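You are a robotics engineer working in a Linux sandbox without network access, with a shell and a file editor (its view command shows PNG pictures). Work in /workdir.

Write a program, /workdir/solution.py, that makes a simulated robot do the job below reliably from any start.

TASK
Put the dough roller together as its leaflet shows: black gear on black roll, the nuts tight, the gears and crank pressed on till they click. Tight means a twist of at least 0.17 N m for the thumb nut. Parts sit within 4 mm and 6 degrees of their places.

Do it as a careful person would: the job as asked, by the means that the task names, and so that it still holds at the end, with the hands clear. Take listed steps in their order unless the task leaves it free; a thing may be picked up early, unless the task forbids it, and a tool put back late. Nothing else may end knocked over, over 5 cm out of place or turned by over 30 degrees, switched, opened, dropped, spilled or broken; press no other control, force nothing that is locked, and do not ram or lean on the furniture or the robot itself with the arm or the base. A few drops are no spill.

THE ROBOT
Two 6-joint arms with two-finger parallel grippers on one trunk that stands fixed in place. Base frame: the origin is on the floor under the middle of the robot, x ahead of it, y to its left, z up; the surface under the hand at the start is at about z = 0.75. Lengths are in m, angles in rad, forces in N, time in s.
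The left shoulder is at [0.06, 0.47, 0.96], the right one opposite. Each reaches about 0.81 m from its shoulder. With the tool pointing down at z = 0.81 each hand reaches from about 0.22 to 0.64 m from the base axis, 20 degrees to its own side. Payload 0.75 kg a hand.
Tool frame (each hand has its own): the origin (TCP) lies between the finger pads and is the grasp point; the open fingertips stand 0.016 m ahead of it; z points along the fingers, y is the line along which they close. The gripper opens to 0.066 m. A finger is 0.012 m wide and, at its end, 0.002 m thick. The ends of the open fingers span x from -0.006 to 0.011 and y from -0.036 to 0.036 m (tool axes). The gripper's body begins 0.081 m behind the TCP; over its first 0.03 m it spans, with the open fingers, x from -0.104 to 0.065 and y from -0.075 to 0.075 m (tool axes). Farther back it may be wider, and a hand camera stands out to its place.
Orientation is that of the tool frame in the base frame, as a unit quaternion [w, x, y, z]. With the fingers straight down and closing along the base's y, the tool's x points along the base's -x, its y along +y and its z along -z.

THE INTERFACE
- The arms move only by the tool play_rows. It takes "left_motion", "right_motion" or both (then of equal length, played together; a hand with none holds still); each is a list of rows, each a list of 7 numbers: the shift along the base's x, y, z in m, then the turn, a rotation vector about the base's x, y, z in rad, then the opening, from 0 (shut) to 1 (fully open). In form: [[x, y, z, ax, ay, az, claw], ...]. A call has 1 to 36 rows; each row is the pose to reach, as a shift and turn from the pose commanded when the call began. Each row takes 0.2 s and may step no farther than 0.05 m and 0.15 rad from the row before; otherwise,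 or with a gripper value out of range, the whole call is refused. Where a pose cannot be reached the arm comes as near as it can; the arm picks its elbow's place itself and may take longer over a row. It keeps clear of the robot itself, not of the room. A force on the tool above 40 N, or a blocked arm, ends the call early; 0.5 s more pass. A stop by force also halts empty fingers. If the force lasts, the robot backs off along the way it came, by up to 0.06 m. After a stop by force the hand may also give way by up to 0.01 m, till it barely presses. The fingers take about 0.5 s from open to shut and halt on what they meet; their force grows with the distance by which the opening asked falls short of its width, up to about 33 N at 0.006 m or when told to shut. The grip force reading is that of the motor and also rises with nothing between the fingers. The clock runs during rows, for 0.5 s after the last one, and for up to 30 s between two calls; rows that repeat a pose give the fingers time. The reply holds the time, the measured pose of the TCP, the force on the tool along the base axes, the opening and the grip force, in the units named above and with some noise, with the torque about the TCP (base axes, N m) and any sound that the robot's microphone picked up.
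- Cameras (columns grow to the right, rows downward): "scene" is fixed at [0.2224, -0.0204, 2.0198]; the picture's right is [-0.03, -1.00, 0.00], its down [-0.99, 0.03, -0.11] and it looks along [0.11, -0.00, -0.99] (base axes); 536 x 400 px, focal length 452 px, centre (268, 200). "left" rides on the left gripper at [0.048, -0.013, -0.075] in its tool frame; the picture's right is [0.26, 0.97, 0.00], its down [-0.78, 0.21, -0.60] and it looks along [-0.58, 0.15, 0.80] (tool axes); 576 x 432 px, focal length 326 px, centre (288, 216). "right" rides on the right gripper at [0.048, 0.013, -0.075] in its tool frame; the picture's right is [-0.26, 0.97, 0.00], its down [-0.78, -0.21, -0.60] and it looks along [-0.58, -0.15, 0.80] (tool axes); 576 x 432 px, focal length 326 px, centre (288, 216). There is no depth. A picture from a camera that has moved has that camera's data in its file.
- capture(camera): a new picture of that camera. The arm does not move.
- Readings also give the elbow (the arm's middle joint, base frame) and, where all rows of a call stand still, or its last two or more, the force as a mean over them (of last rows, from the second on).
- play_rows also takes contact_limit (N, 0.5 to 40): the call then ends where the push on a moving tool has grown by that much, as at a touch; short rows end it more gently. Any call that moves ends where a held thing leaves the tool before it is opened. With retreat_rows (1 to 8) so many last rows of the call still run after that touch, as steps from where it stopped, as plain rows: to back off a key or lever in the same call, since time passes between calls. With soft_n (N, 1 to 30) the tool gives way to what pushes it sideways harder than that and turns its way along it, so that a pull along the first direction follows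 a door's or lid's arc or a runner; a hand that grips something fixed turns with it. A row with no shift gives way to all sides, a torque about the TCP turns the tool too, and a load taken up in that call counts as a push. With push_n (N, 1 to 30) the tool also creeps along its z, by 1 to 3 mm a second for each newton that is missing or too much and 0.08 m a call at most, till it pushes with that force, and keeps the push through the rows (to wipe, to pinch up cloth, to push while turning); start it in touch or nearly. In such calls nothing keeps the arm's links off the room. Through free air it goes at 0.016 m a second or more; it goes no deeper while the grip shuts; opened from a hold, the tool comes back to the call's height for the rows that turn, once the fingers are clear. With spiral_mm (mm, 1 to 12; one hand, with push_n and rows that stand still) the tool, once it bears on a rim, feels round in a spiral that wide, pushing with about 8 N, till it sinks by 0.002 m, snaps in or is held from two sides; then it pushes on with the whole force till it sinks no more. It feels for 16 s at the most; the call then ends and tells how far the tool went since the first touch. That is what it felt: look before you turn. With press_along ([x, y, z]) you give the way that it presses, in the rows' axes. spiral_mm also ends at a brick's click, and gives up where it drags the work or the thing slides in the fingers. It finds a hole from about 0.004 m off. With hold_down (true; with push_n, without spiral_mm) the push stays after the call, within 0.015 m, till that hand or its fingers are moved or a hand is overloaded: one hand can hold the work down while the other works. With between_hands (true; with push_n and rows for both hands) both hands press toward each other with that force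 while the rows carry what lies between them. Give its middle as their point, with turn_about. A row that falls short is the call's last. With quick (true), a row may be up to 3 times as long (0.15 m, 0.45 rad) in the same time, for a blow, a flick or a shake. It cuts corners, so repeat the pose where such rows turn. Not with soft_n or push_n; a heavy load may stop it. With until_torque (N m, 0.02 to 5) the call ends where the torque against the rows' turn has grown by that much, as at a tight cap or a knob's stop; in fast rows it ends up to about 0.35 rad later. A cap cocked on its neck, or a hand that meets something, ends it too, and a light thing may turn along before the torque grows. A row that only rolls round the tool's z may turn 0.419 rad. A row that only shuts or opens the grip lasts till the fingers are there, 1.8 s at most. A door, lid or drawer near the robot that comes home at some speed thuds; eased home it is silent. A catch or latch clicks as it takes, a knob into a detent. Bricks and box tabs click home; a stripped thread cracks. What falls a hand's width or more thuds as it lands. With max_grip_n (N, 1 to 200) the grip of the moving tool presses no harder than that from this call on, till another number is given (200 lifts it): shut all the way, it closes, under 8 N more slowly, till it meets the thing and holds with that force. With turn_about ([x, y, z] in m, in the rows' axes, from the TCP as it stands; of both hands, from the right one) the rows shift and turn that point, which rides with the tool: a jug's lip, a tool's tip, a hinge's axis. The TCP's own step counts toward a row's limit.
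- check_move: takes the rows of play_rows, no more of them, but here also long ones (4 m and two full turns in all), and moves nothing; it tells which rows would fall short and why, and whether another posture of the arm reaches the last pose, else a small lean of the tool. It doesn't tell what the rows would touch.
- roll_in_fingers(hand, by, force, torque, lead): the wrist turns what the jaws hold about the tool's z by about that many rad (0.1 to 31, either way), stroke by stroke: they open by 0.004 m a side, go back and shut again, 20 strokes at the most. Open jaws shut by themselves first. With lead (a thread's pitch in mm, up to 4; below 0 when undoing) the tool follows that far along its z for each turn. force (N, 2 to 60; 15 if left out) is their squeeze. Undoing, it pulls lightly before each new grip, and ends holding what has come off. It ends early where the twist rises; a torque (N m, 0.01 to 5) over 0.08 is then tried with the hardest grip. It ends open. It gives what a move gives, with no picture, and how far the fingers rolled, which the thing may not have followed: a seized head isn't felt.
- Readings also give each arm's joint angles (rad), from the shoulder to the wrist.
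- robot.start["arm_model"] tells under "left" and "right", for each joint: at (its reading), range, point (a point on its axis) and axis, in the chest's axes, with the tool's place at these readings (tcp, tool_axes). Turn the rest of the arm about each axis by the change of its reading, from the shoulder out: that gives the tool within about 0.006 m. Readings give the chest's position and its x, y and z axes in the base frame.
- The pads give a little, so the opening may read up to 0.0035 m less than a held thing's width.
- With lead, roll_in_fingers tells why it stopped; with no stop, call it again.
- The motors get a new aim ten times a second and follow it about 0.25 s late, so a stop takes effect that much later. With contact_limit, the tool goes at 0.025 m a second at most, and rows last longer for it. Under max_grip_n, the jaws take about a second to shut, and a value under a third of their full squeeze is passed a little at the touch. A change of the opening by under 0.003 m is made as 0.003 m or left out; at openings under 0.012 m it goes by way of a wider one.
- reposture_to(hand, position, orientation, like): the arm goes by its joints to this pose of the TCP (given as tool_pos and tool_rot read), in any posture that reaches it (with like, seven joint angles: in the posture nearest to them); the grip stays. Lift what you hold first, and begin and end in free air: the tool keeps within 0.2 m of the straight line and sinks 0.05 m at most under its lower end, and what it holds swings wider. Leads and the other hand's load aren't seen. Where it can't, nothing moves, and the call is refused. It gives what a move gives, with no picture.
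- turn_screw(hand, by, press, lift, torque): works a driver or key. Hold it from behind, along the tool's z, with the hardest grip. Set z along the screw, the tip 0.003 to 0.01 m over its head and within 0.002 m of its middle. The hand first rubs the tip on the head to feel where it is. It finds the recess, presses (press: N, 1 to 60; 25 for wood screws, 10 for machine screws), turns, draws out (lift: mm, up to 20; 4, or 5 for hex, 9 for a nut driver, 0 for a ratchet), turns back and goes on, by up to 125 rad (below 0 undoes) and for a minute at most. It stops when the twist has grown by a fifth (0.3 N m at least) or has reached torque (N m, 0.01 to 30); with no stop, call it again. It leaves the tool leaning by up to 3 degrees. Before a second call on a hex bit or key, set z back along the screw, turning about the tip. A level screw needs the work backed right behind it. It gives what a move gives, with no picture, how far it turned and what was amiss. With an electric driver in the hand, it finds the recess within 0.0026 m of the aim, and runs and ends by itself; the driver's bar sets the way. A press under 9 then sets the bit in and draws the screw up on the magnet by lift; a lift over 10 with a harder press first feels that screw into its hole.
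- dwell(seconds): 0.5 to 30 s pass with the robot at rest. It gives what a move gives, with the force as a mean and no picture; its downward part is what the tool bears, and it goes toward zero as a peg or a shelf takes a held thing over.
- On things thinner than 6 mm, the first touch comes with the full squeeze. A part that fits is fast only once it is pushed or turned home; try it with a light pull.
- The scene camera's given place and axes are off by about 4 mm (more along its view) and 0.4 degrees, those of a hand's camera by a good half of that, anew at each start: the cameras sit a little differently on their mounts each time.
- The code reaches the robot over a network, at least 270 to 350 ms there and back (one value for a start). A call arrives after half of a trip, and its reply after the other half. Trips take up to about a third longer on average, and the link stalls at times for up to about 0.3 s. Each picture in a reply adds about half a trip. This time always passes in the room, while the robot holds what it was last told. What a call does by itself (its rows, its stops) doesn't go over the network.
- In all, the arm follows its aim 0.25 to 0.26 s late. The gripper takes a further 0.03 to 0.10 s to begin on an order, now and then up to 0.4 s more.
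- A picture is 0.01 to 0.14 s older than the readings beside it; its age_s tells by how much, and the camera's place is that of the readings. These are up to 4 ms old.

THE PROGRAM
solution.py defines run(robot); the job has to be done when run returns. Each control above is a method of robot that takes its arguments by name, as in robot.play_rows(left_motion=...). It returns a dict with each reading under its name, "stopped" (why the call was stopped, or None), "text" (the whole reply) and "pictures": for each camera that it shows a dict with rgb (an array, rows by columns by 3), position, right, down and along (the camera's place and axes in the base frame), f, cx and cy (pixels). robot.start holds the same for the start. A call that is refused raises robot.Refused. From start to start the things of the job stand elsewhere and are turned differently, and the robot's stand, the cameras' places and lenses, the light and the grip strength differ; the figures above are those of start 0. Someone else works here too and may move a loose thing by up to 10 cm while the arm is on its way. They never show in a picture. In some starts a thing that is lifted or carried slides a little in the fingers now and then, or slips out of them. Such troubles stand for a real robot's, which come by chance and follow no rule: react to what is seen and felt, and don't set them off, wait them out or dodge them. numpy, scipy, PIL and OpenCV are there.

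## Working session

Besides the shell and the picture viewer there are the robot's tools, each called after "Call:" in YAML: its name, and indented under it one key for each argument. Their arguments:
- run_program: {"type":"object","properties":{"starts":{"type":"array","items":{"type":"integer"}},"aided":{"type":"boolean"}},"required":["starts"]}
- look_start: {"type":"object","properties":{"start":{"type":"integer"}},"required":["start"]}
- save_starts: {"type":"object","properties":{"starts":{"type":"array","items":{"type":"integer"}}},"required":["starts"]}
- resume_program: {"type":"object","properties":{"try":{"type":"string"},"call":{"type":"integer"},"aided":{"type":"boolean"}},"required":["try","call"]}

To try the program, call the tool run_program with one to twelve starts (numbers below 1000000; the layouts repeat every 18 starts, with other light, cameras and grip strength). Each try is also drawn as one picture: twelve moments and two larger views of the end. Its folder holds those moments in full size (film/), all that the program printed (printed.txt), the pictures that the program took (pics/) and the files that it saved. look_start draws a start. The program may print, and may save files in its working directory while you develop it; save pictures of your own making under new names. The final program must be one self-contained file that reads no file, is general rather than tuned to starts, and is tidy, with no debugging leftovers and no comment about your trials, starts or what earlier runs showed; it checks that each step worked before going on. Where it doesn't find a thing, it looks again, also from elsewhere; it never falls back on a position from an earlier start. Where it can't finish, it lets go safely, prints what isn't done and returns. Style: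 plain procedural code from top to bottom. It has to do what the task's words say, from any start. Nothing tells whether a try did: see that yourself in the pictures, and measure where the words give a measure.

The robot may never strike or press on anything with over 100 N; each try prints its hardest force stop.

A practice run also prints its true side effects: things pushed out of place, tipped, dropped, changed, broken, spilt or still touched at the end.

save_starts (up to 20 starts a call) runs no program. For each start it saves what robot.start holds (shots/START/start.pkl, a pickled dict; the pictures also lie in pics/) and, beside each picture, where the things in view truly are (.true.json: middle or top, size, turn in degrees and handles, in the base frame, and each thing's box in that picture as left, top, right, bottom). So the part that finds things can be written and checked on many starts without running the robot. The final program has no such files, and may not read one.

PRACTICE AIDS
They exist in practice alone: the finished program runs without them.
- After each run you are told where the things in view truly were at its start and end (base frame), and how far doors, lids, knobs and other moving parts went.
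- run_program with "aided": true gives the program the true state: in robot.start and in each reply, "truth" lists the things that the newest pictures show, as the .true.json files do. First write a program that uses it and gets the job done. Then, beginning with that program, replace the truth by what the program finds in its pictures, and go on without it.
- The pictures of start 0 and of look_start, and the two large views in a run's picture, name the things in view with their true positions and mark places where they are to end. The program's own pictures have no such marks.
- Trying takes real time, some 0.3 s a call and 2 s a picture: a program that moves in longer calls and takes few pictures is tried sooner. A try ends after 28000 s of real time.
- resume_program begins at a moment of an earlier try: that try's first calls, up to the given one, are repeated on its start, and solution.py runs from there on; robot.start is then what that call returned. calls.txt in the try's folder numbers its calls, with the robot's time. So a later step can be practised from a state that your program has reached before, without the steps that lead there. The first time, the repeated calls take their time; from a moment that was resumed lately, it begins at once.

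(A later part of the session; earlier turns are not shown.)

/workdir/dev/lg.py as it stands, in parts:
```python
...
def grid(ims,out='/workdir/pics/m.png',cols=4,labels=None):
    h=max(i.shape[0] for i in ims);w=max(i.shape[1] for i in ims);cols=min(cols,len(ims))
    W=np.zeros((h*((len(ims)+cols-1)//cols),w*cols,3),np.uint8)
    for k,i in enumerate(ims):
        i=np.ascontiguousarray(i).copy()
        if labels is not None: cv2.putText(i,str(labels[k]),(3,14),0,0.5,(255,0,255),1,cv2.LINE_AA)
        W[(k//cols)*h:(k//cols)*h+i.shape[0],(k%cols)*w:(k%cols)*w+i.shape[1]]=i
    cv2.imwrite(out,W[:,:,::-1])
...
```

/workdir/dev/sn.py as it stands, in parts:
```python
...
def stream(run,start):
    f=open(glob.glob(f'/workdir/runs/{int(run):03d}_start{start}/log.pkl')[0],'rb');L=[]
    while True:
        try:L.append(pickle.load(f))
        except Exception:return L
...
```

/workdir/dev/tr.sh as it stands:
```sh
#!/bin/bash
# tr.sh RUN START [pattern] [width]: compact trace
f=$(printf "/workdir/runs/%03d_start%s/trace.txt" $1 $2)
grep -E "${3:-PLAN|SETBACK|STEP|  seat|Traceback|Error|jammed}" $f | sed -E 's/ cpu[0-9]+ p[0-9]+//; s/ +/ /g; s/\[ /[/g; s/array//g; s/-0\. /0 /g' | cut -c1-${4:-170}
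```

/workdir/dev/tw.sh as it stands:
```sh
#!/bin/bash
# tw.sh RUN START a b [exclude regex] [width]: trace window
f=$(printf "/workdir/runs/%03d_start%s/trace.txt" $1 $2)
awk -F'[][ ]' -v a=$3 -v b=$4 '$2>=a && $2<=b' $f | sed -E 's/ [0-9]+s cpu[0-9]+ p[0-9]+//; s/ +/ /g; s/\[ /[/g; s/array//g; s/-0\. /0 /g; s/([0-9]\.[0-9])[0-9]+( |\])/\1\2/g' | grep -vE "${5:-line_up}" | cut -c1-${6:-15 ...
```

View /workdir/pics/m.png

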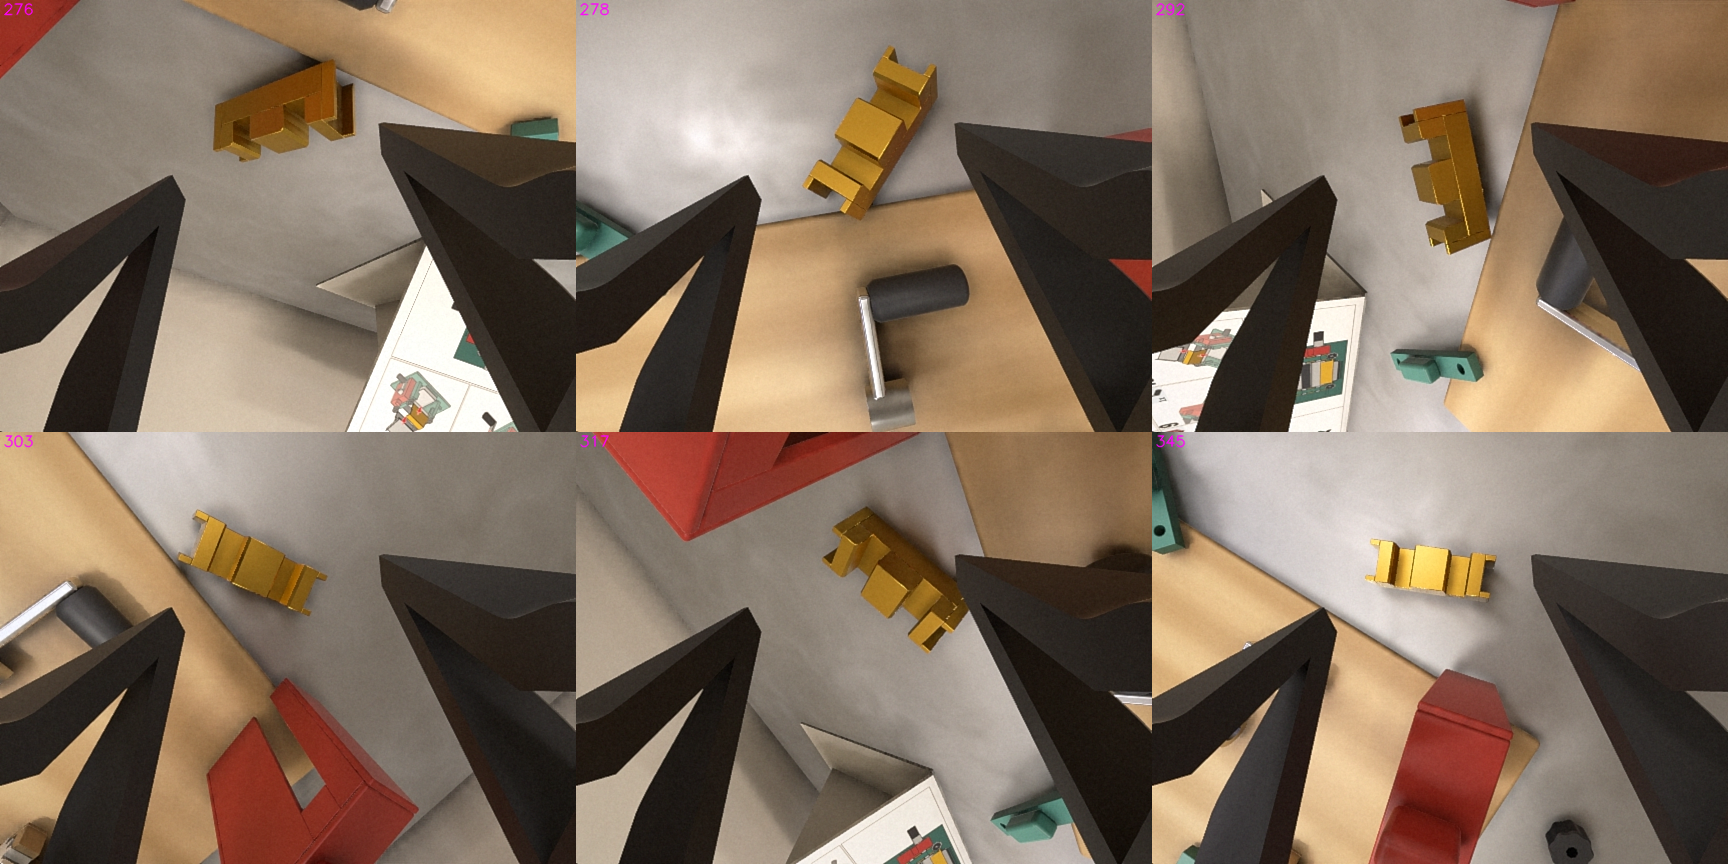

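```bash
cd /workdir; grep -l "" runs/0{19,20,21,22,23,24,25}_start*/trace.txt | wc -l; grep "slipped out" runs/0{19,20,21,22,23,24,25}_start*/trace.txt | sed -E 's/runs\///; s/\/trace.txt//; s/ cpu[0-9]+ p[0-9]+//' | cut -c1-110; dev/tw.sh 25 20 1058 1112 'line_up|  frame|stock|pushing' 170; python3 dev/sn.py 25 20 1058-1110,inspect,sight,held 380
```

```text
39
019_start2:[680 1534s] SETBACK the nut has slipped out of the fingers
019_start2:[1057 2180s] RECOVERY SETBACK the nut has slipped out of the fingers
019_start2:[2279 4353s] RECOVERY SETBACK the nut has slipped out of the fingers
019_start5:[1875 3938s] RECOVERY SETBACK the chute has slipped out of the fingers
019_start6:[1370 3097s] RECOVERY SETBACK the crank has slipped out of the fingers
020_start8:[350 869s] RECOVERY SETBACK the tray has slipped out of the fingers
021_start14:[1213 2493s] RECOVERY SETBACK the white gear has slipped out of the fingers
021_start14:[1248 2568s] RECOVERY SETBACK the white gear has slipped out of the fingers
021_start17:[760 1690s] RECOVERY SETBACK the tray has slipped out of the fingers
021_start7:[1670 3712s] RECOVERY SETBACK the crank has slipped out of the fingers
021_start9:[799 1829s] RECOVERY SETBACK the nut has slipped out of the fingers
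025_start27:[1275 2755s] RECOVERY SETBACK the guard has slipped out of the fingers
[1058] STEP black gear done
[1062] inspect white gear 0.5 at [451. -417. 773.] up [0.0 0.1 0.9] err [3. -3. -2.] tilt 87
[1064] inspect white gear 0.5 at [450. -416. 773.] up [0.0 0.0 1. ] err [2. -2. -2.] tilt 87
[1064] PLAN white gear 0.6 right [19.5 0. 0. ] [0.0 0.5 -0.8] [0.7 0.4 -0.4] [87. -15.5]
[1066] sight 0.5 196 [0.7 1.8 -2.2]
[1068] sight 0.5 217 [0.9 1.9 -2.2]
[1073] at grasp [0.5 -0.8 0.3] 
[1074] grip 27.2 of 20.7
[1077] SETBACK the fingers missed the white gear
[1081] inspect white gear 0.1 at [451. -417. 764.] up [-0.1 -0.0 0.9] err [12. 35. -6.] tilt 180
[1089] search white gear 0.5 at [444. -452. 766.] up [-0.9 -0.1 0.1] err [5. 0 -4.] tilt 180
[1093] inspect white gear 0.5 at [441. -455. 769.] up [-1. 0.0 -0.0] err [2. -3. -1.] tilt 180
[1095] inspect white gear 0.5 at [442. -455. 769.] up [-1. 0.0 0. ] err [3. -3. -1.] tilt 180
[1095] PLAN white gear inf
[1095] strokes 500 [6. 0. 0.]
[1095] PUSH white gear right [77.9 -29.7 0. 0. 0. -21.6] [0.0 -0.0 -1. ] [18.7 19.5 -32.6]
[1106] inspect white gear 0.1 at [502. -462. 772.] up [0.1 0.0 0.9] err [9. -8. 2.] tilt 180
16
```

View /workdir/pics/m.png

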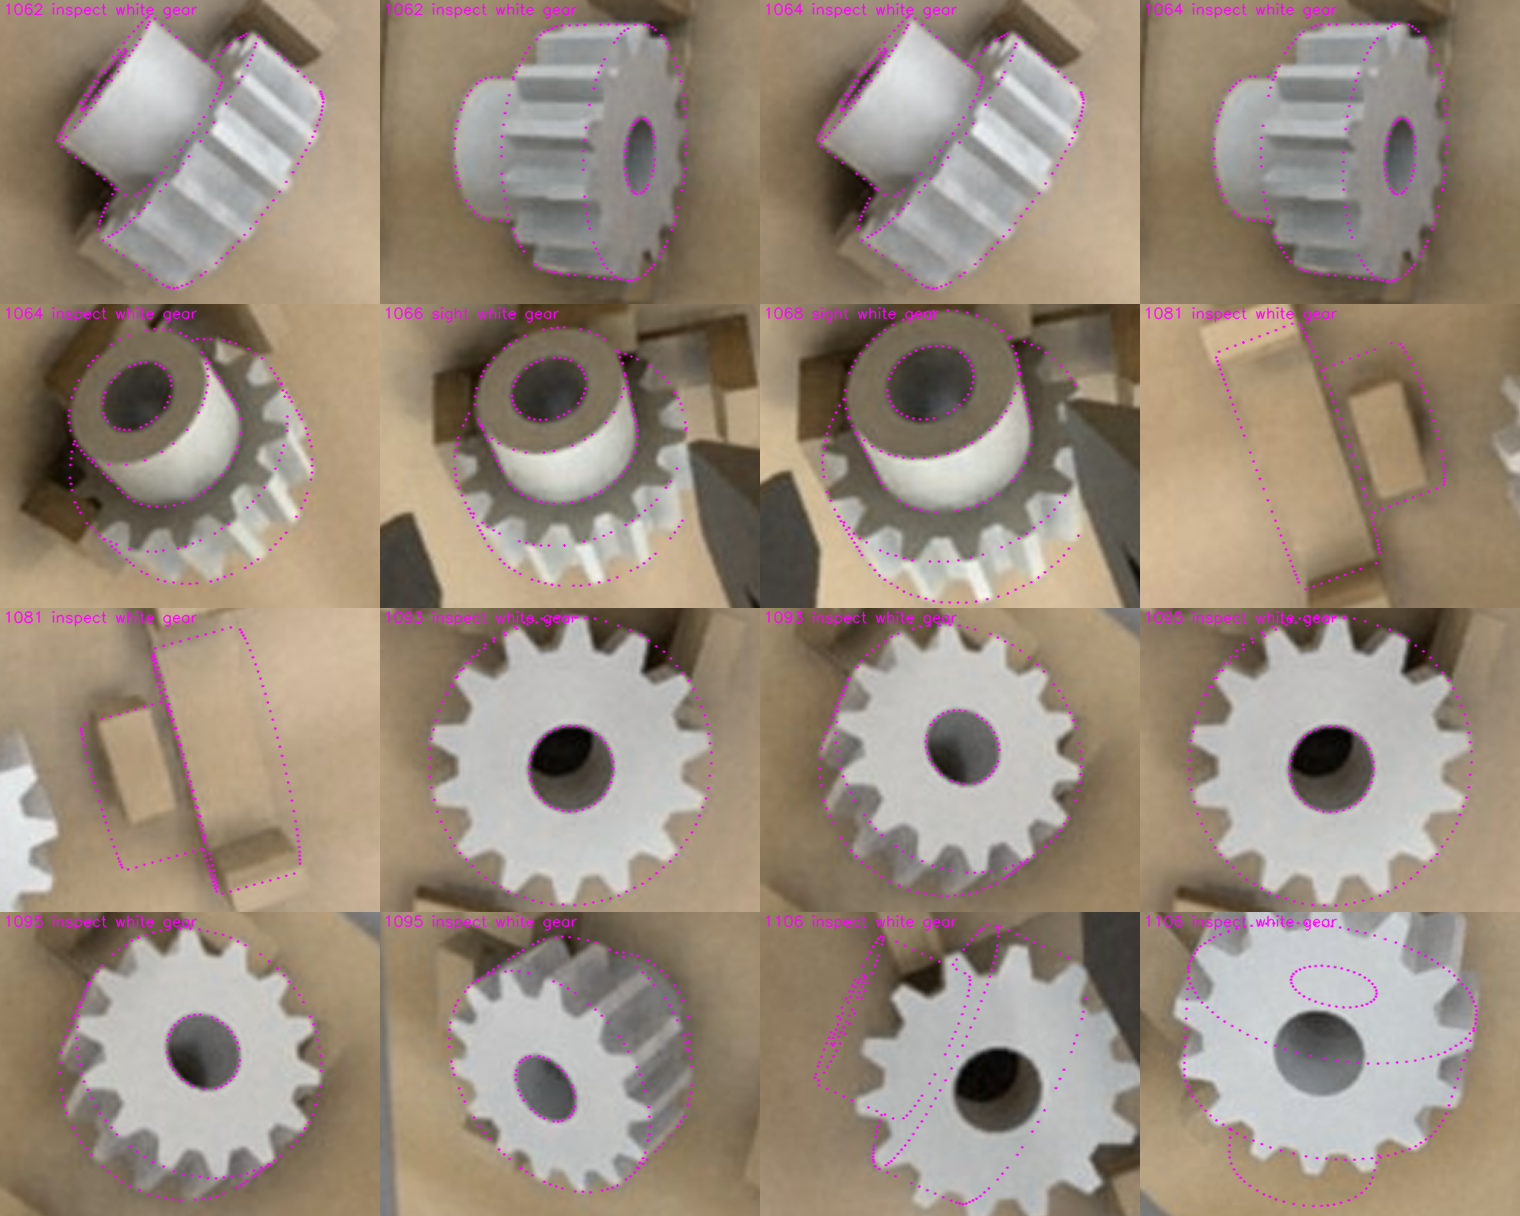

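```bash
cd /workdir; X='line_up|  frame|stock|pushing|  held'; dev/tw.sh 25 18 1565 1900 "$X" 150 | awk 'NR<=60'
```

```text
[1581] search chute 0.6 at [785. -63. 780.] up [0.1 0.8 0.4] err [190. -300. 2.] tilt 69
[1585] inspect chute 0.3 at [784. -62. 775.] up [0.0 0.8 0.5] err [189. -299. -3.] tilt 69
[1587] inspect chute 0.3 at [785. -63. 779.] up [0.0 0.8 0.4] err [190. -300. 1.] tilt 69
[1615] search chute 0.5 at [731. -54. 807.] up [0. 0.2 0.9] err [136. -291. 29.] tilt 69
[1619] inspect chute 0.4 at [750. -2. 798.] up [-0.1 0.2 0.9] err [155. -239. 20.] tilt 69
[1621] inspect chute 0.4 at [751. 0 799.] up [0.0 0.3 0.9] err [156. -237. 21.] tilt 69
[1621] PLAN chute inf
[1621] SETBACK no way to take hold of the chute
[1625] inspect chute 0.3 at [771. 55. 800.] up [0.6 -0.8 -0.0] err [176. -182. 22.] tilt 69
[1627] inspect chute 0.3 at [725. 37. 794.] up [0.0 0.1 0.9] err [130. -200. 16.] tilt 69
[1636] search chute 0.5 at [737. -50. 804.] up [-0.0 0.3 0.9] err [142. -287. 26.] tilt 69
[1640] inspect chute 0.3 at [766. -53. 792.] up [-0.2 0.7 0.6] err [171. -290. 14.] tilt 69
[1642] inspect chute 0.3 at [747. -67. 799.] up [-0.1 0.3 0.9] err [152. -304. 21.] tilt 69
[1669] search chute 0.4 at [770. -103. 794.] up [-0.0 0.6 0.7] err [175. -340. 16.] tilt 69
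[1673] inspect chute 0.4 at [809. -94. 813.] up [-0.0 -0.3 0.9] err [214. -331. 35.] tilt 69
[1675] inspect chute 0.5 at [782. -91. 798.] up [0.0 0.3 0.9] err [187. -328. 20.] tilt 69
[1675] PLAN chute inf
[1675] SETBACK no way to take hold of the chute
[1679] inspect chute 0.5 at [802. -69. 799.] up [-0.2 -0.2 0.9] err [207. -306. 21.] tilt 69
[1681] inspect chute 0.4 at [784. -68. 788.] up [0.1 0.2 -0.9] err [189. -305. 10.] tilt 69
[1690] search chute 0.5 at [730. 49. 822.] up [-0.4 -0.0 0.9] err [135. -188. 44.] tilt 69
[1695] inspect chute 0.2 at [731. 33. 818.] up [0.3 -0.1 0.9] err [136. -204. 40.] tilt 69
[1697] inspect chute 0.3 at [744. 47. 806.] up [-0.0 0.1 0.9] err [149. -190. 28.] tilt 69
[1723] search chute 0.4 at [739. 173. 805.] up [0.2 -0.1 0.9] err [144. -64. 27.] tilt 69
[1729] inspect chute 0.3 at [748. 167. 801.] up [0.1 0.1 0.9] err [153. -70. 23.] tilt 69
[1731] inspect chute 0.3 at [751. 169. 798.] up [0.0 0.1 0.9] err [156. -68. 20.] tilt 69
[1759] search chute 0.5 at [760. -175. 806.] up [0.2 -0.2 0.9] err [165. -412. 28.] tilt 69
[1763] inspect chute 0.4 at [794. -128. 784.] up [-0.4 -0.8 0.2] err [199. -365. 6.] tilt 69
[1765] inspect chute 0.4 at [794. -130. 786.] up [-0.3 -0.8 0.2] err [199. -367. 8.] tilt 69
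[1765] PLAN chute inf
[1765] SETBACK no way to take hold of the chute
[1769] inspect chute 0.4 at [772. -171. 804.] up [0.3 -0.0 0.9] err [177. -408. 26.] tilt 69
[1771] inspect chute 0.3 at [773. -171. 807.] up [0.4 -0.1 0.9] err [178. -408. 29.] tilt 69
[1780] search chute 0.5 at [767. -175. 806.] up [0.3 -0.0 0.9] err [172. -412. 28.] tilt 69
[1784] inspect chute 0.4 at [770. -172. 801.] up [0.2 0.0 0.9] err [175. -409. 23.] tilt 69
[1786] inspect chute 0.4 at [770. -172. 800.] up [0.2 -0.1 0.9] err [175. -409. 22.] tilt 69
[1814] search chute 0.4 at [721. 37. 794.] up [-0.1 -0.1 0.9] err [126. -200. 16.] tilt 69
[1819] inspect chute 0.3 at [733. 43. 807.] up [0.2 0.4 0.8] err [138. -194. 29.] tilt 69
[1821] inspect chute 0.3 at [772. 21. 791.] up [0.2 0.8 0.5] err [177. -216. 13.] tilt 69
[1849] search chute 0.4 at [738. -53. 798.] up [-0.0 0.2 0.9] err [143. -290. 20.] tilt 69
[1853] inspect chute 0.3 at [745. -52. 796.] up [-0.1 -0.1 0.9] err [150. -289. 18.] tilt 69
[1855] inspect chute 0.3 at [756. -47. 791.] up [-0.1 0.6 0.7] err [161. -284. 13.] tilt 69
[1884] search chute 0.7 at [590. 238. 779.] up [0.2 -0.9 0.3] err [-5. 1. 1.] tilt 69
[1884] SETBACK the chute is not to be found
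[1889] inspect chute 0.6 at [590. 239. 779.] up [0.2 -0.9 0.3] err [-5. 2. 1.] tilt 69
[1889] PLAN chute 0.4 left [51.4 3. 68.9] [0.2 0.3 -0.8] [0.7 -0.0 -0.7] [0. 46.1]
[1891] sight 0.7 202 [1.0 -0.5 1.2]
[1893] sight 0.6 153 [0.7 0.7 0.4]
[1896] at grasp [0.1 0.0 0.5] 
[1897] grip 2.2 of 2.5
[1899] held 0.8 0.8 [65] 1 [-0.7 0.3 0.1 -0.0 0.0 0.0] [0.4 -0.3 1.1 0.5 1.7 0.1] 2.2
```

```bash
cd /workdir; X='line_up|  frame|stock|pushing|  held'; echo s19; dev/tw.sh 25 19 358 384 "$X" 170; dev/tw.sh 25 19 1424 1480 'line_up|  frame' 170; echo s20; dev/tw.sh 25 20 1230 1262 "$X" 140;  dev/tw.sh 25 20 1368 1380 "$X" 140; dev/tw.sh 25 20 1508 1556 'line_up|  frame' 170; echo s24; dev/tw.sh 25 24 1100 1132 "$X" 140
```

```text
s19
[360] inspect block 0.6 at [781. -416. 760.] up [0 0 1.] err [4. 3. -3.] tilt 0
[360] PLAN block 1.1 right [0. 0. 18.] [0.7 -0.0 -0.7] [0.7 0.0 -0.7] [-70.1 0. ]
[362] sight 0.5 342 [0.3 0.7 -2.9 ]
[364] sight 0.5 342 [-0.1 0.6 -2.5]
[366] at grasp [0.3 -0.3 0.1] 
[367] grip 22.7 of 23.0
[369] held 0.6 0.6 [266] 1 [0.0 -0.0 -0.5 -0.0 0.3 0.0] [0.1 -0.0 -0.5 -0.0 0.5 0.0] 22.7
[370] play_rows stopped in row 5 (right hand): the arm was blocked; the commanded pose is now the measured one stopped in row 5 (right hand): the arm was blocked; the com
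[370] SETBACK stopped: stopped in row 5 (right hand): the arm was blocked; the commanded pose is now the measured one
[372] play_rows stopped in row 5 (right hand): the arm was blocked; the commanded pose is now the measured one stopped in row 5 (right hand): the arm was blocked; the com
[372] not put down stopped: stopped in row 5 (right hand): the arm was blocked; the commanded pose is now the measured one
[375] held 0.5 0.6 [275] 11 [0.9 -0.1 0.6 0.1 -0.6 0.0] [1.0 0.0 -0.8 -0.2 2.2 0.3] 22.7
[377] down 0.0 [2.2 0.7 5.1]
[384] inspect block 0.6 at [555. -52. 762.] up [0.0 0.0 1. ] err [-1. 3. -1.] tilt 0
[384] PLAN block 0.5 right [0. 0. 18.] [0. 0.7 -0.7] [0.7 0.0 -0.7] [-70.1 0. ]
[1424] inspect chute 0.6 at [693. 398. 777.] up [0.1 -0.8 0.5] err [-1. 3. -2.] tilt 61
[1424] PLAN chute 7.2 left [0. -17. 48.4] [0.3 -0.7 -0.5] [0.5 -0.6 -0.5] None
[1426] sight 0.6 334 [-0.1 -0.5 -0.8]
[1428] sight 0.6 291 [-0.2 -0.4 -0.5]
[1431] at grasp [0.5 -0.1 0.9 ] 
[1432] grip 1.8 of 2.7
[1434] held 0.6 0.6 [159] 1 [0.1 0.4 0.9 0.1 -0.1 -0.1] [0.1 0.6 1.1 0.1 -0.2 -0.2] 1.8
[1435] REFUSED reposture_to it found no way there; nothing moved [0.3890910603142901, 0.37122972916590885, 0.0, 1.7417880879479344, -0.9938643969457515, -0.25146976215769
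[1438] held 0.7 0.7 [157] 1 [0.1 0.4 1.1 0.1 -0.2 -0.0] [0.1 0.5 1.2 0.1 -0.4 -0.0] 1.8
[1440] down 0.0 [0.7 -0.2 1.7]
[1441] down 0.0 [1.0 -0.4 4.2]
[1450] inspect chute 0.7 at [561. 136. 763.] up [-0.0 -0.9 0.3] err [0 2. -2.] tilt 68
[1450] PLAN chute 1.4 left [51.4 -15. 59.5] [0 0.1 -0.9] [0.8 0.0 -0.5 ] [0. 46.1]
[1452] sight 0.7 235 [-0.6 1. -2.2]
[1454] sight 0.5 146 [-0.7 1.2 -2.1]
[1456] at grasp [0.1 0.2 0.4] 
[1457] grip 2.1 of 2.5
[1459] held 0.6 0.6 [87] 1 [-1.6 -0.1 -0.0 0.1 -0.1 -0.0] [-3.1 6.2 3.0 -4.6 0.4 -3.1] 2.1
[1462] held 0.5 0.8 [90] 11 [-0.0 -0.0 -1.0 0.1 0.0 -0.2] [7.8 3.0 9.5 -0.3 14.0 -3.5] 2.1
[1462] frame 0.2 0.2 [43] [0.8 -0.4 -0.1 -0.0 -0.0 -0.0]
[1466] held 0.7 0.8 [79] 11 [0.1 -0.0 -0.0 -0.0 0.0 0.0] [8.3 -0.1 4.3 0.8 11.2 -1.2] 2.1
[1466] frame 0.0 0.0 [0] [0. 0. 0. 0. 0. 0.]
[1466] SETBACK out of reach
[1469] held 0.7 0.5 [59] 1 [0.4 0.3 -0.1 -0.1 0.0 0.1] [-0.2 2.8 1.4 -1.8 0.3 -0.7] 2.1
[1471] down 0.0 [4.0 -2.8 14.2]
[1478] inspect chute 0.7 at [560. 130. 764.] up [0 -0.9 0.3] err [-2. 3. -1.] tilt 68
[1478] PLAN chute 0.4 left [-51.4 3. 68.9] [0.1 -0.3 -0.9] [0.7 0.0 -0.7] [0. 46.1]
[1480] sight 0.6 209 [-0.2 0.2 -0.9]
s20
[1232] inspect cover 0.7 at [333. -492. 808.] up [-0.0 -0.1 0.9] err [4. -2. -3.] tilt 7
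[1232] PLAN cover 0.1 right [1. 0. 106.] [0.0 0.1 -0.9] [0. 0 -1.] [98.6 0. ]
[1234] sight 0.6 140 [0.3 0.8 0.5]
[1236] sight 0.6 124 [0.7 0.3 -1.9]
[1240] at grasp [-0.4 -0.0 -0.4] 
[1241] grip 30.3 of 20.0
[1244] SETBACK the fingers missed the cover
[1248] inspect cover 0.8 at [334. -491. 808.] up [0 -0.1 0.9] err [4. -1. -3.] tilt 7
[1248] PLAN cover 0.1 right [1. 0. 106.] [0.0 0.1 -0.9] [0. 0 -1.] [98.6 0. ]
[1250] sight 0.7 115 [-0.4 -0.0 -0.1]
[1252] sight 0.7 119 [-0.1 -0.1 0.2]
[1254] at grasp [0.0 0.1 -0.8] 
[1255] grip 21.8 of 20.0
[1257] held 0.7 0.7 [81] 1 [-0.0 0.7 0.2 -0.0 -0.0 0.2] [-3.0 0.3 4.1 -0.0 -0.4 0.3] 21.8
[1259] held 0.7 0.6 [81] 1 [-0.3 0.7 0.6 -0.0 -0.1 0.2] [1.6 -0.9 4.3 0.6 2.3 0.9 ] 21.8
[1259] frame 0.7 0.7 [176] [1.0 -0.1 -0.4 -0.0 -0.1 0.0]
[1368] inspect guard 0.6 at [675. 251. 751.] up [0. -0.9 0.4] err [4. -2. -1.] tilt 64
[1368] PLAN guard 11.0 left [0. 7.3 27.6] [0.1 -0.2 -0.9] [0.0 -0.3 -0.9] None
[1370] sight 0.7 148 [1.0 0.5 -3.3]
[1372] sight 0.7 151 [-0.1 0.9 -4.2]
[1375] at grasp [7.2 2.0 19.3] low
[1376] grip 0.0 of 58.0
[1379] SETBACK the fingers missed the guard
[1526] search chute 0.8 at [541. 372. 803.] up [0.0 0.0 1. ] err [5. -1. -1.] tilt 0
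[1531] inspect chute 0.7 at [541. 372. 803.] up [0.0 0.0 1. ] err [5. -1. -1.] tilt 0
[1531] PLAN chute 0.1 left [-51.4 3. 68.9] [0. 0 -1.] [0. 0 -1.] [0. 46.1]
[1533] sight 0.7 195 [-0.3 -0.4 1.0]
[1535] sight 0.7 143 [-0.2 -0.4 0.7]
[1538] at grasp [-0.5 0.4 0.1] 
[1539] grip 2.0 of 2.5
[1541] held 0.8 0.9 [77] 1 [-2.7 0.2 -0.8 0.0 -0.1 -0.1] [-6.2 0.9 -0.2 -0.5 -4.0 -0.2] 2.4
[1543] held 0.6 0.8 [82] 11 [-1.4 -0.4 0.0 0.1 -0.0 -0.5] [-18.7 -1.8 -4.0 1.4 -15.3 0.3] 2.0
[1543] frame 0.6 0.5 [91] [-0.3 -1.1 0.2 -0.2 -0.0 0.1]
[1543] SETBACK out of reach
[1545] held 0.5 0.5 [62] 11 [0.3 -0.1 0.1 -0.0 0.0 0.1] [1.5 -0.6 -4.1 0.0 0.2 0.2] 2.0
[1547] down 0.0 [2.1 -1.1 11.2]
[1554] inspect chute 0.5 at [552. 124. 781.] up [-0.0 0.7 0.6] err [1. -2. 1.] tilt 51
[1556] inspect chute 0.4 at [551. 124. 780.] up [-0.0 0.7 0.6] err [0 -2. -0.] tilt 51
[1556] PLAN chute 0.4 left [-51.4 3. 68.9] [0.0 -0.7 -0.6] [0. 0 -1.] [0. 46.1]
s24
[1101] inspect cover 0.7 at [381. -314. 814.] up [0. -0.0 1. ] err [-4. -1. -0.] tilt 0
[1101] PLAN cover 0.0 right [1. 0. 106.] [0. 0 -1.] [0. 0. -1.] [98.6 0. ]
[1104] sight 0.6 132 [-0.6 0.8 -1.7]
[1106] sight 0.7 129 [-0.8 -0.8 -4.6 ]
[1112] at grasp [1.1 0.4 2.7] 
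[1113] grip 27.6 of 20.0
[1116] SETBACK the fingers missed the cover
[1120] inspect cover 0.7 at [382. -311. 814.] up [0 0. 1.] err [-6. 1. 0.] tilt 0
[1120] PLAN cover -0.0 right [1. 0. 106.] [0 0. -1.] [0. 0. -1.] [98.6 0. ]
[1123] sight 0.7 134 [1.0 0.2 -0.6]
[1125] sight 0.7 137 [0.9 -0.0 -0.7]
[1127] at grasp [0.6 -0.4 -0.8] 
[1128] grip 22.0 of 20.0
[1130] held 0.7 0.7 [79] 1 [0.3 0.6 0.3 -0.0 0.0 -0.0] [4.2 1.5 0.5 -0.6 2.3 0.4] 22.0
[1132] held 0.7 0.6 [81] 1 [0.0 0.6 0.7 -0.0 0.1 -0.0] [4.8 -1.1 3.8 0.7 4.1 0.8] 22.0
[1132] frame 0.7 0.7 [193] [0.0 -0.7 -0.8 -0.1 0.0 0.1 ]
```

```bash
cd /workdir; cat > dev/z4.py <<'E'
# raw pictures by (start,call) pairs
exec(open('dev/w12.py').read().split("if __name__")[0])
run=int(sys.argv[1]);ims=[];lab=[];S={}
for a in sys.argv[2:]:
    s,c=map(int,a.split(':'))
    if s not in S:S[s]=[l for l in stream(run,s) if 'pic' in l]
    l=[l for l in S[s] if l['call']<=c][-1];im=cv2.imdecode(l['pic']['rgb'],1);ims.append(cv2.resize(im,(384,288),interpolation=cv2.INTER_AREA));lab.append(a)
grid(ims,cols=4,labels=lab)
E
python3 dev/z4.py 25 19:1459 19:1462 19:1466 19:1469 20:1541 20:1543 20:1545 25:1236 25:1255 25:1265 25:1271 25:1281; dev/tw.sh 25 18 1530 1582 'line_up|  frame|pushing' 150; dev/tr.sh 25 18 'stock chute|search chute' | head -4
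```

```text
[1530] frame 0.6 0.5 [142 362] [-0.1 0.0 -0.7 0.1 -0.1 -0.0]
[1530] seat 0.7 0.8 [90 171] [-0.2 -0.6 -0.5 -2.2 0.1 -0.1] truth (([-0.9, 1. , -1.5]), 2, None)
[1530] STEP guard done
[1535] inspect chute 0.4 at [740. -50. 789.] up [0 0.3 0.9] err [145. -287. 11.] tilt 69
[1537] inspect chute 0.4 at [746. -9. 804.] up [0.1 0.3 0.9] err [151. -246. 26.] tilt 69
[1546] search chute 0.5 at [731. 9. 805.] up [0.0 0.3 0.9] err [136. -228. 27.] tilt 69
[1552] inspect chute 0.3 at [740. 29. 809.] up [0.4 0.2 0.8] err [145. -208. 31.] tilt 69
[1554] inspect chute 0.2 at [737. 28. 812.] up [0.3 0.0 0.9] err [142. -209. 34.] tilt 69
[1581] search chute 0.6 at [785. -63. 780.] up [0.1 0.8 0.4] err [190. -300. 2.] tilt 69
[59 164s] stock chute 0.51 at [732. -55. 803.] up [0. 0.4 0.92] err [138. -293. 25.] tilt 70
[1546 3446s] search chute 0.5 at [731. 9. 805.] up [0.05 0.39 0.92] err [136. -228. 27.] tilt 69
[1581 3554s] search chute 0.6 at [785. -63. 780.] up [0.15 0.89 0.43] err [190. -300. 2.] tilt 69
[1615 3666s] search chute 0.55 at [731. -54. 807.] up [0. 0.24 0.97] err [136. -291. 29.] tilt 69
```

View /workdir/pics/m.png

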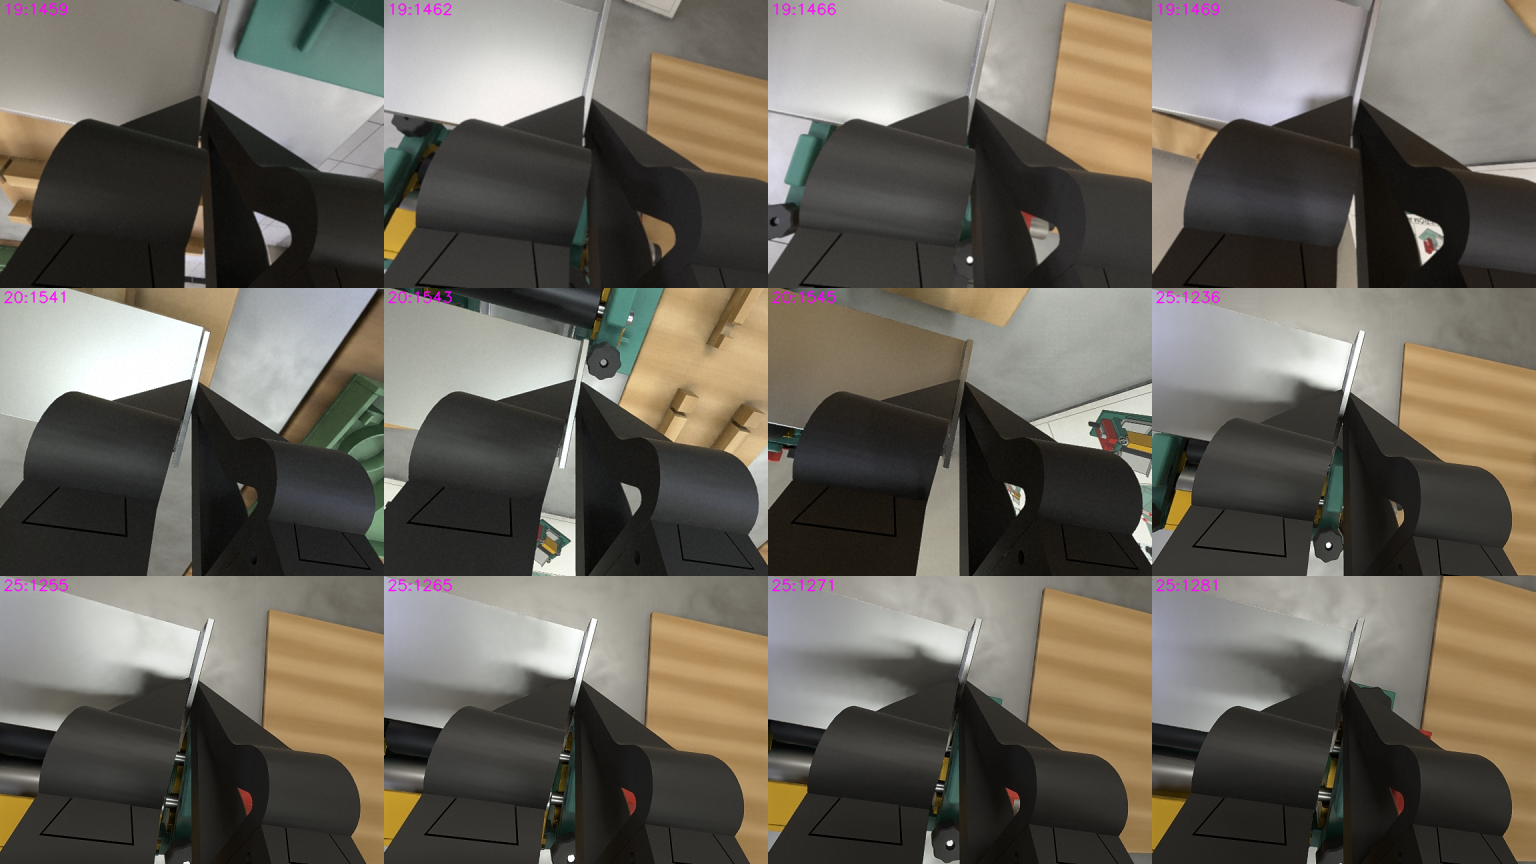

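```bash
cd /workdir; grep -n "leaflet" -A3 src/20_parts.py | head -20; sed -n 1,110p src/40_vision.py | grep -n "def paint_over" -A12; sed -n 1,150p src/40_vision.py | grep -n "def unblocked" -A16;  sed -n 1,150p src/40_vision.py | grep -n "def make_view" -A22; grep -h "stock" runs/025_start*/trace.txt | sed -E 's/\[[0-9]+ .*p[0-9]+\] //' | awk '{n=$0; sub(/ at .*err/," err",n); print n}' | awk -F'[][]' '{split($2,e," "); if (e[1]*e[1]+e[2]*e[2]>150 || $1 ~ /0\.[0-4]/) print}'
```

```text
83:    define('leaflet', [prism(0, [(0, 0), (175, 0), (151, 264.5)], -211.7, 211.7)], 'white', 8, yaw_step=2)
84-
85-
86-def define_fingers():
36:def paint_over(view, image, points, margin):
37-    """Blanks the convex outline of some points."""
38-    uv, depth = project(view, points)
39-    if np.sum(depth > 0.004) > 2:
40-        hull = cv2.convexHull(np.clip(uv[depth > 0.004], -5000, 5000).round().astype(np.int32))
41-        cv2.fillConvexPoly(image, hull, 0)
42-        cv2.polylines(image, [hull], True, 0, 2 * margin + 1)
43-
44-
45-def place_view(view):
46-    """Works out the camera's true pose and which pixels the robot itself leaves free."""
47-    arm = view['arm']
48-    view['free'] = np.pad(np.full(view['size'] - 6, 255, np.uint8), 3)
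125:def unblocked(view, points, others):
126-    """Whether the camera has a free sight of each point, past the robot and past other things."""
127-    free, eye = in_sight(view, points), view['T'][:3, 3]
128-    for thing in others:
129-        back, shape = inv(thing['T']), thing['shape']
130-        rays, towards = unit(points - eye), apply(thing['T'], shape['middle']) - eye
131-        near = free & (norm(np.cross(rays, towards)) < shape['radius'])
132-        if near.any():
133-            free[near] = ~hidden(shape, apply(back, points[near]), apply(back, eye))
134-    return free
135-
136-
137-# ---------------------------------------------------------------- searching a picture for a shape
138-
139-def evenly(index, count):
140-    return index[np.linspace(0, len(index) - 1, count).astype(int)] if len(index) else np.zeros(count, int)
141-
66:def make_view(camera, picture):
67-    """A picture with its colour cast taken out, and where it was taken from."""
68-    arm = ARMS.get(camera)
69-    view = dict(arm=arm, f=picture['f'], centre=np.array([picture['cx'], picture['cy']]) - 0.5, given=camera_as_given(picture),
70-                size=np.array(picture['rgb'].shape[:2]), spread=(1.5 * MM, 0.0015), blur=1.0)
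71-    if arm:
72-        view.update(width=arm['width'], spread=(0.7 * MM, 0.003))
73-    view['joints'] = {hand: ARMS[hand]['q'] for hand in ARMS}
74-    place_view(view)
75-    rgb = picture['rgb'].astype(np.float32) + 8
76-    logs = np.log(cv2.blur(rgb, (4, 4))[::4, ::4][view['free'][::4, ::4] > 0])
77-    tints, cast = logs - logs.mean(1, keepdims=True), CASTS.get(camera, np.zeros(3))
78-    for window in (0.12, 0.07) if camera in CASTS else (0.25, 0.12, 0.07):
79-        grey = (norm(tints - cast) < window) & (logs.mean(1) > 4.2)
80-        cast = np.median(tints[grey], 0) if grey.sum() > 200 else cast
81-    CASTS.setdefault(camera, cast)
82-    view['image'] = np.clip(cv2.GaussianBlur(np.sqrt(rgb / np.exp(cast)) * 15, (0, 0), 0.7) + 0.5, 0, 255).astype(np.uint8)
83-    view['level'] = np.exp(np.percentile(logs.mean(1), 65))
84-    return view
85-
86-
87-def arm_balls(arm, q):
88-    """Balls that roughly fill the arm and its gripper."""
stock black gear 0.71 at [ 445. -470.  774.] up [0.01 0.08 1.  ]
stock crank 0.67 at [ 544. -340.  767.] up [0.02 1.   0.01]
stock chute 0.51 err [ 138. -293.   25.] tilt 70
stock black gear 0.63 at [ 546. -470.  770.] up [-0.01 -0.01  1.  ]
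stock crank 0.46 at [ 699. -339.  773.] up [-0.01 -0.96  0.27]
stock black gear 0.69 at [ 446. -477.  773.] up [0.   0.05 1.  ]
stock crank 0.68 at [ 546. -348.  766.] up [0.03 1.   0.02]
stock chute 0.55 err [ 176. -955.   -5.] tilt 1
stock white gear 0.73 at [ 450. -458.  775.] up [-0.02  0.1   1.  ]
stock crank 0.55 at [ 550. -389.  773.] up [-0.31  0.94 -0.13]
stock black gear 0.71 at [ 491. -471.  777.] up [ 0.   -0.02  1.  ]
stock crank 0.65 at [ 593. -342.  769.] up [0.05 1.   0.02]
stock black gear 0.67 at [ 447. -465.  774.] up [ 0.01 -0.    1.  ]
stock crank 0.68 at [ 548. -335.  768.] up [ 0.01  1.   -0.  ]
stock black gear 0.7 at [ 492. -521.  775.] up [-0.06  0.02  1.  ]
stock crank 0.67 at [ 594. -393.  768.] up [ 0.03  1.   -0.  ]
stock black gear 0.79 at [ 503. -514.  773.] up [-0.01  0.06  1.  ]
stock crank 0.69 at [ 603. -384.  768.] up [ 0.01  1.   -0.04]
stock black gear 0.64 at [ 549. -467.  773.] up [0.   0.05 1.  ]
stock crank 0.67 at [ 651. -338.  768.] up [0.04 1.   0.01]
stock black gear 0.64 at [ 542. -471.  772.] up [0.02 0.07 1.  ]
stock crank 0.54 at [ 695. -341.  764.] up [ 0.03 -0.98 -0.18]
stock black gear 0.58 at [ 437. -574.  774.] up [ 0.   -0.02  1.  ]
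stock crank 0.61 at [ 541. -446.  767.] up [-0.03  1.   -0.01]
stock black gear 0.75 at [ 497. -568.  775.] up [ 0.02 -0.08  1.  ]
stock crank 0.67 at [ 596. -438.  768.] up [ 0.01  1.   -0.01]
```

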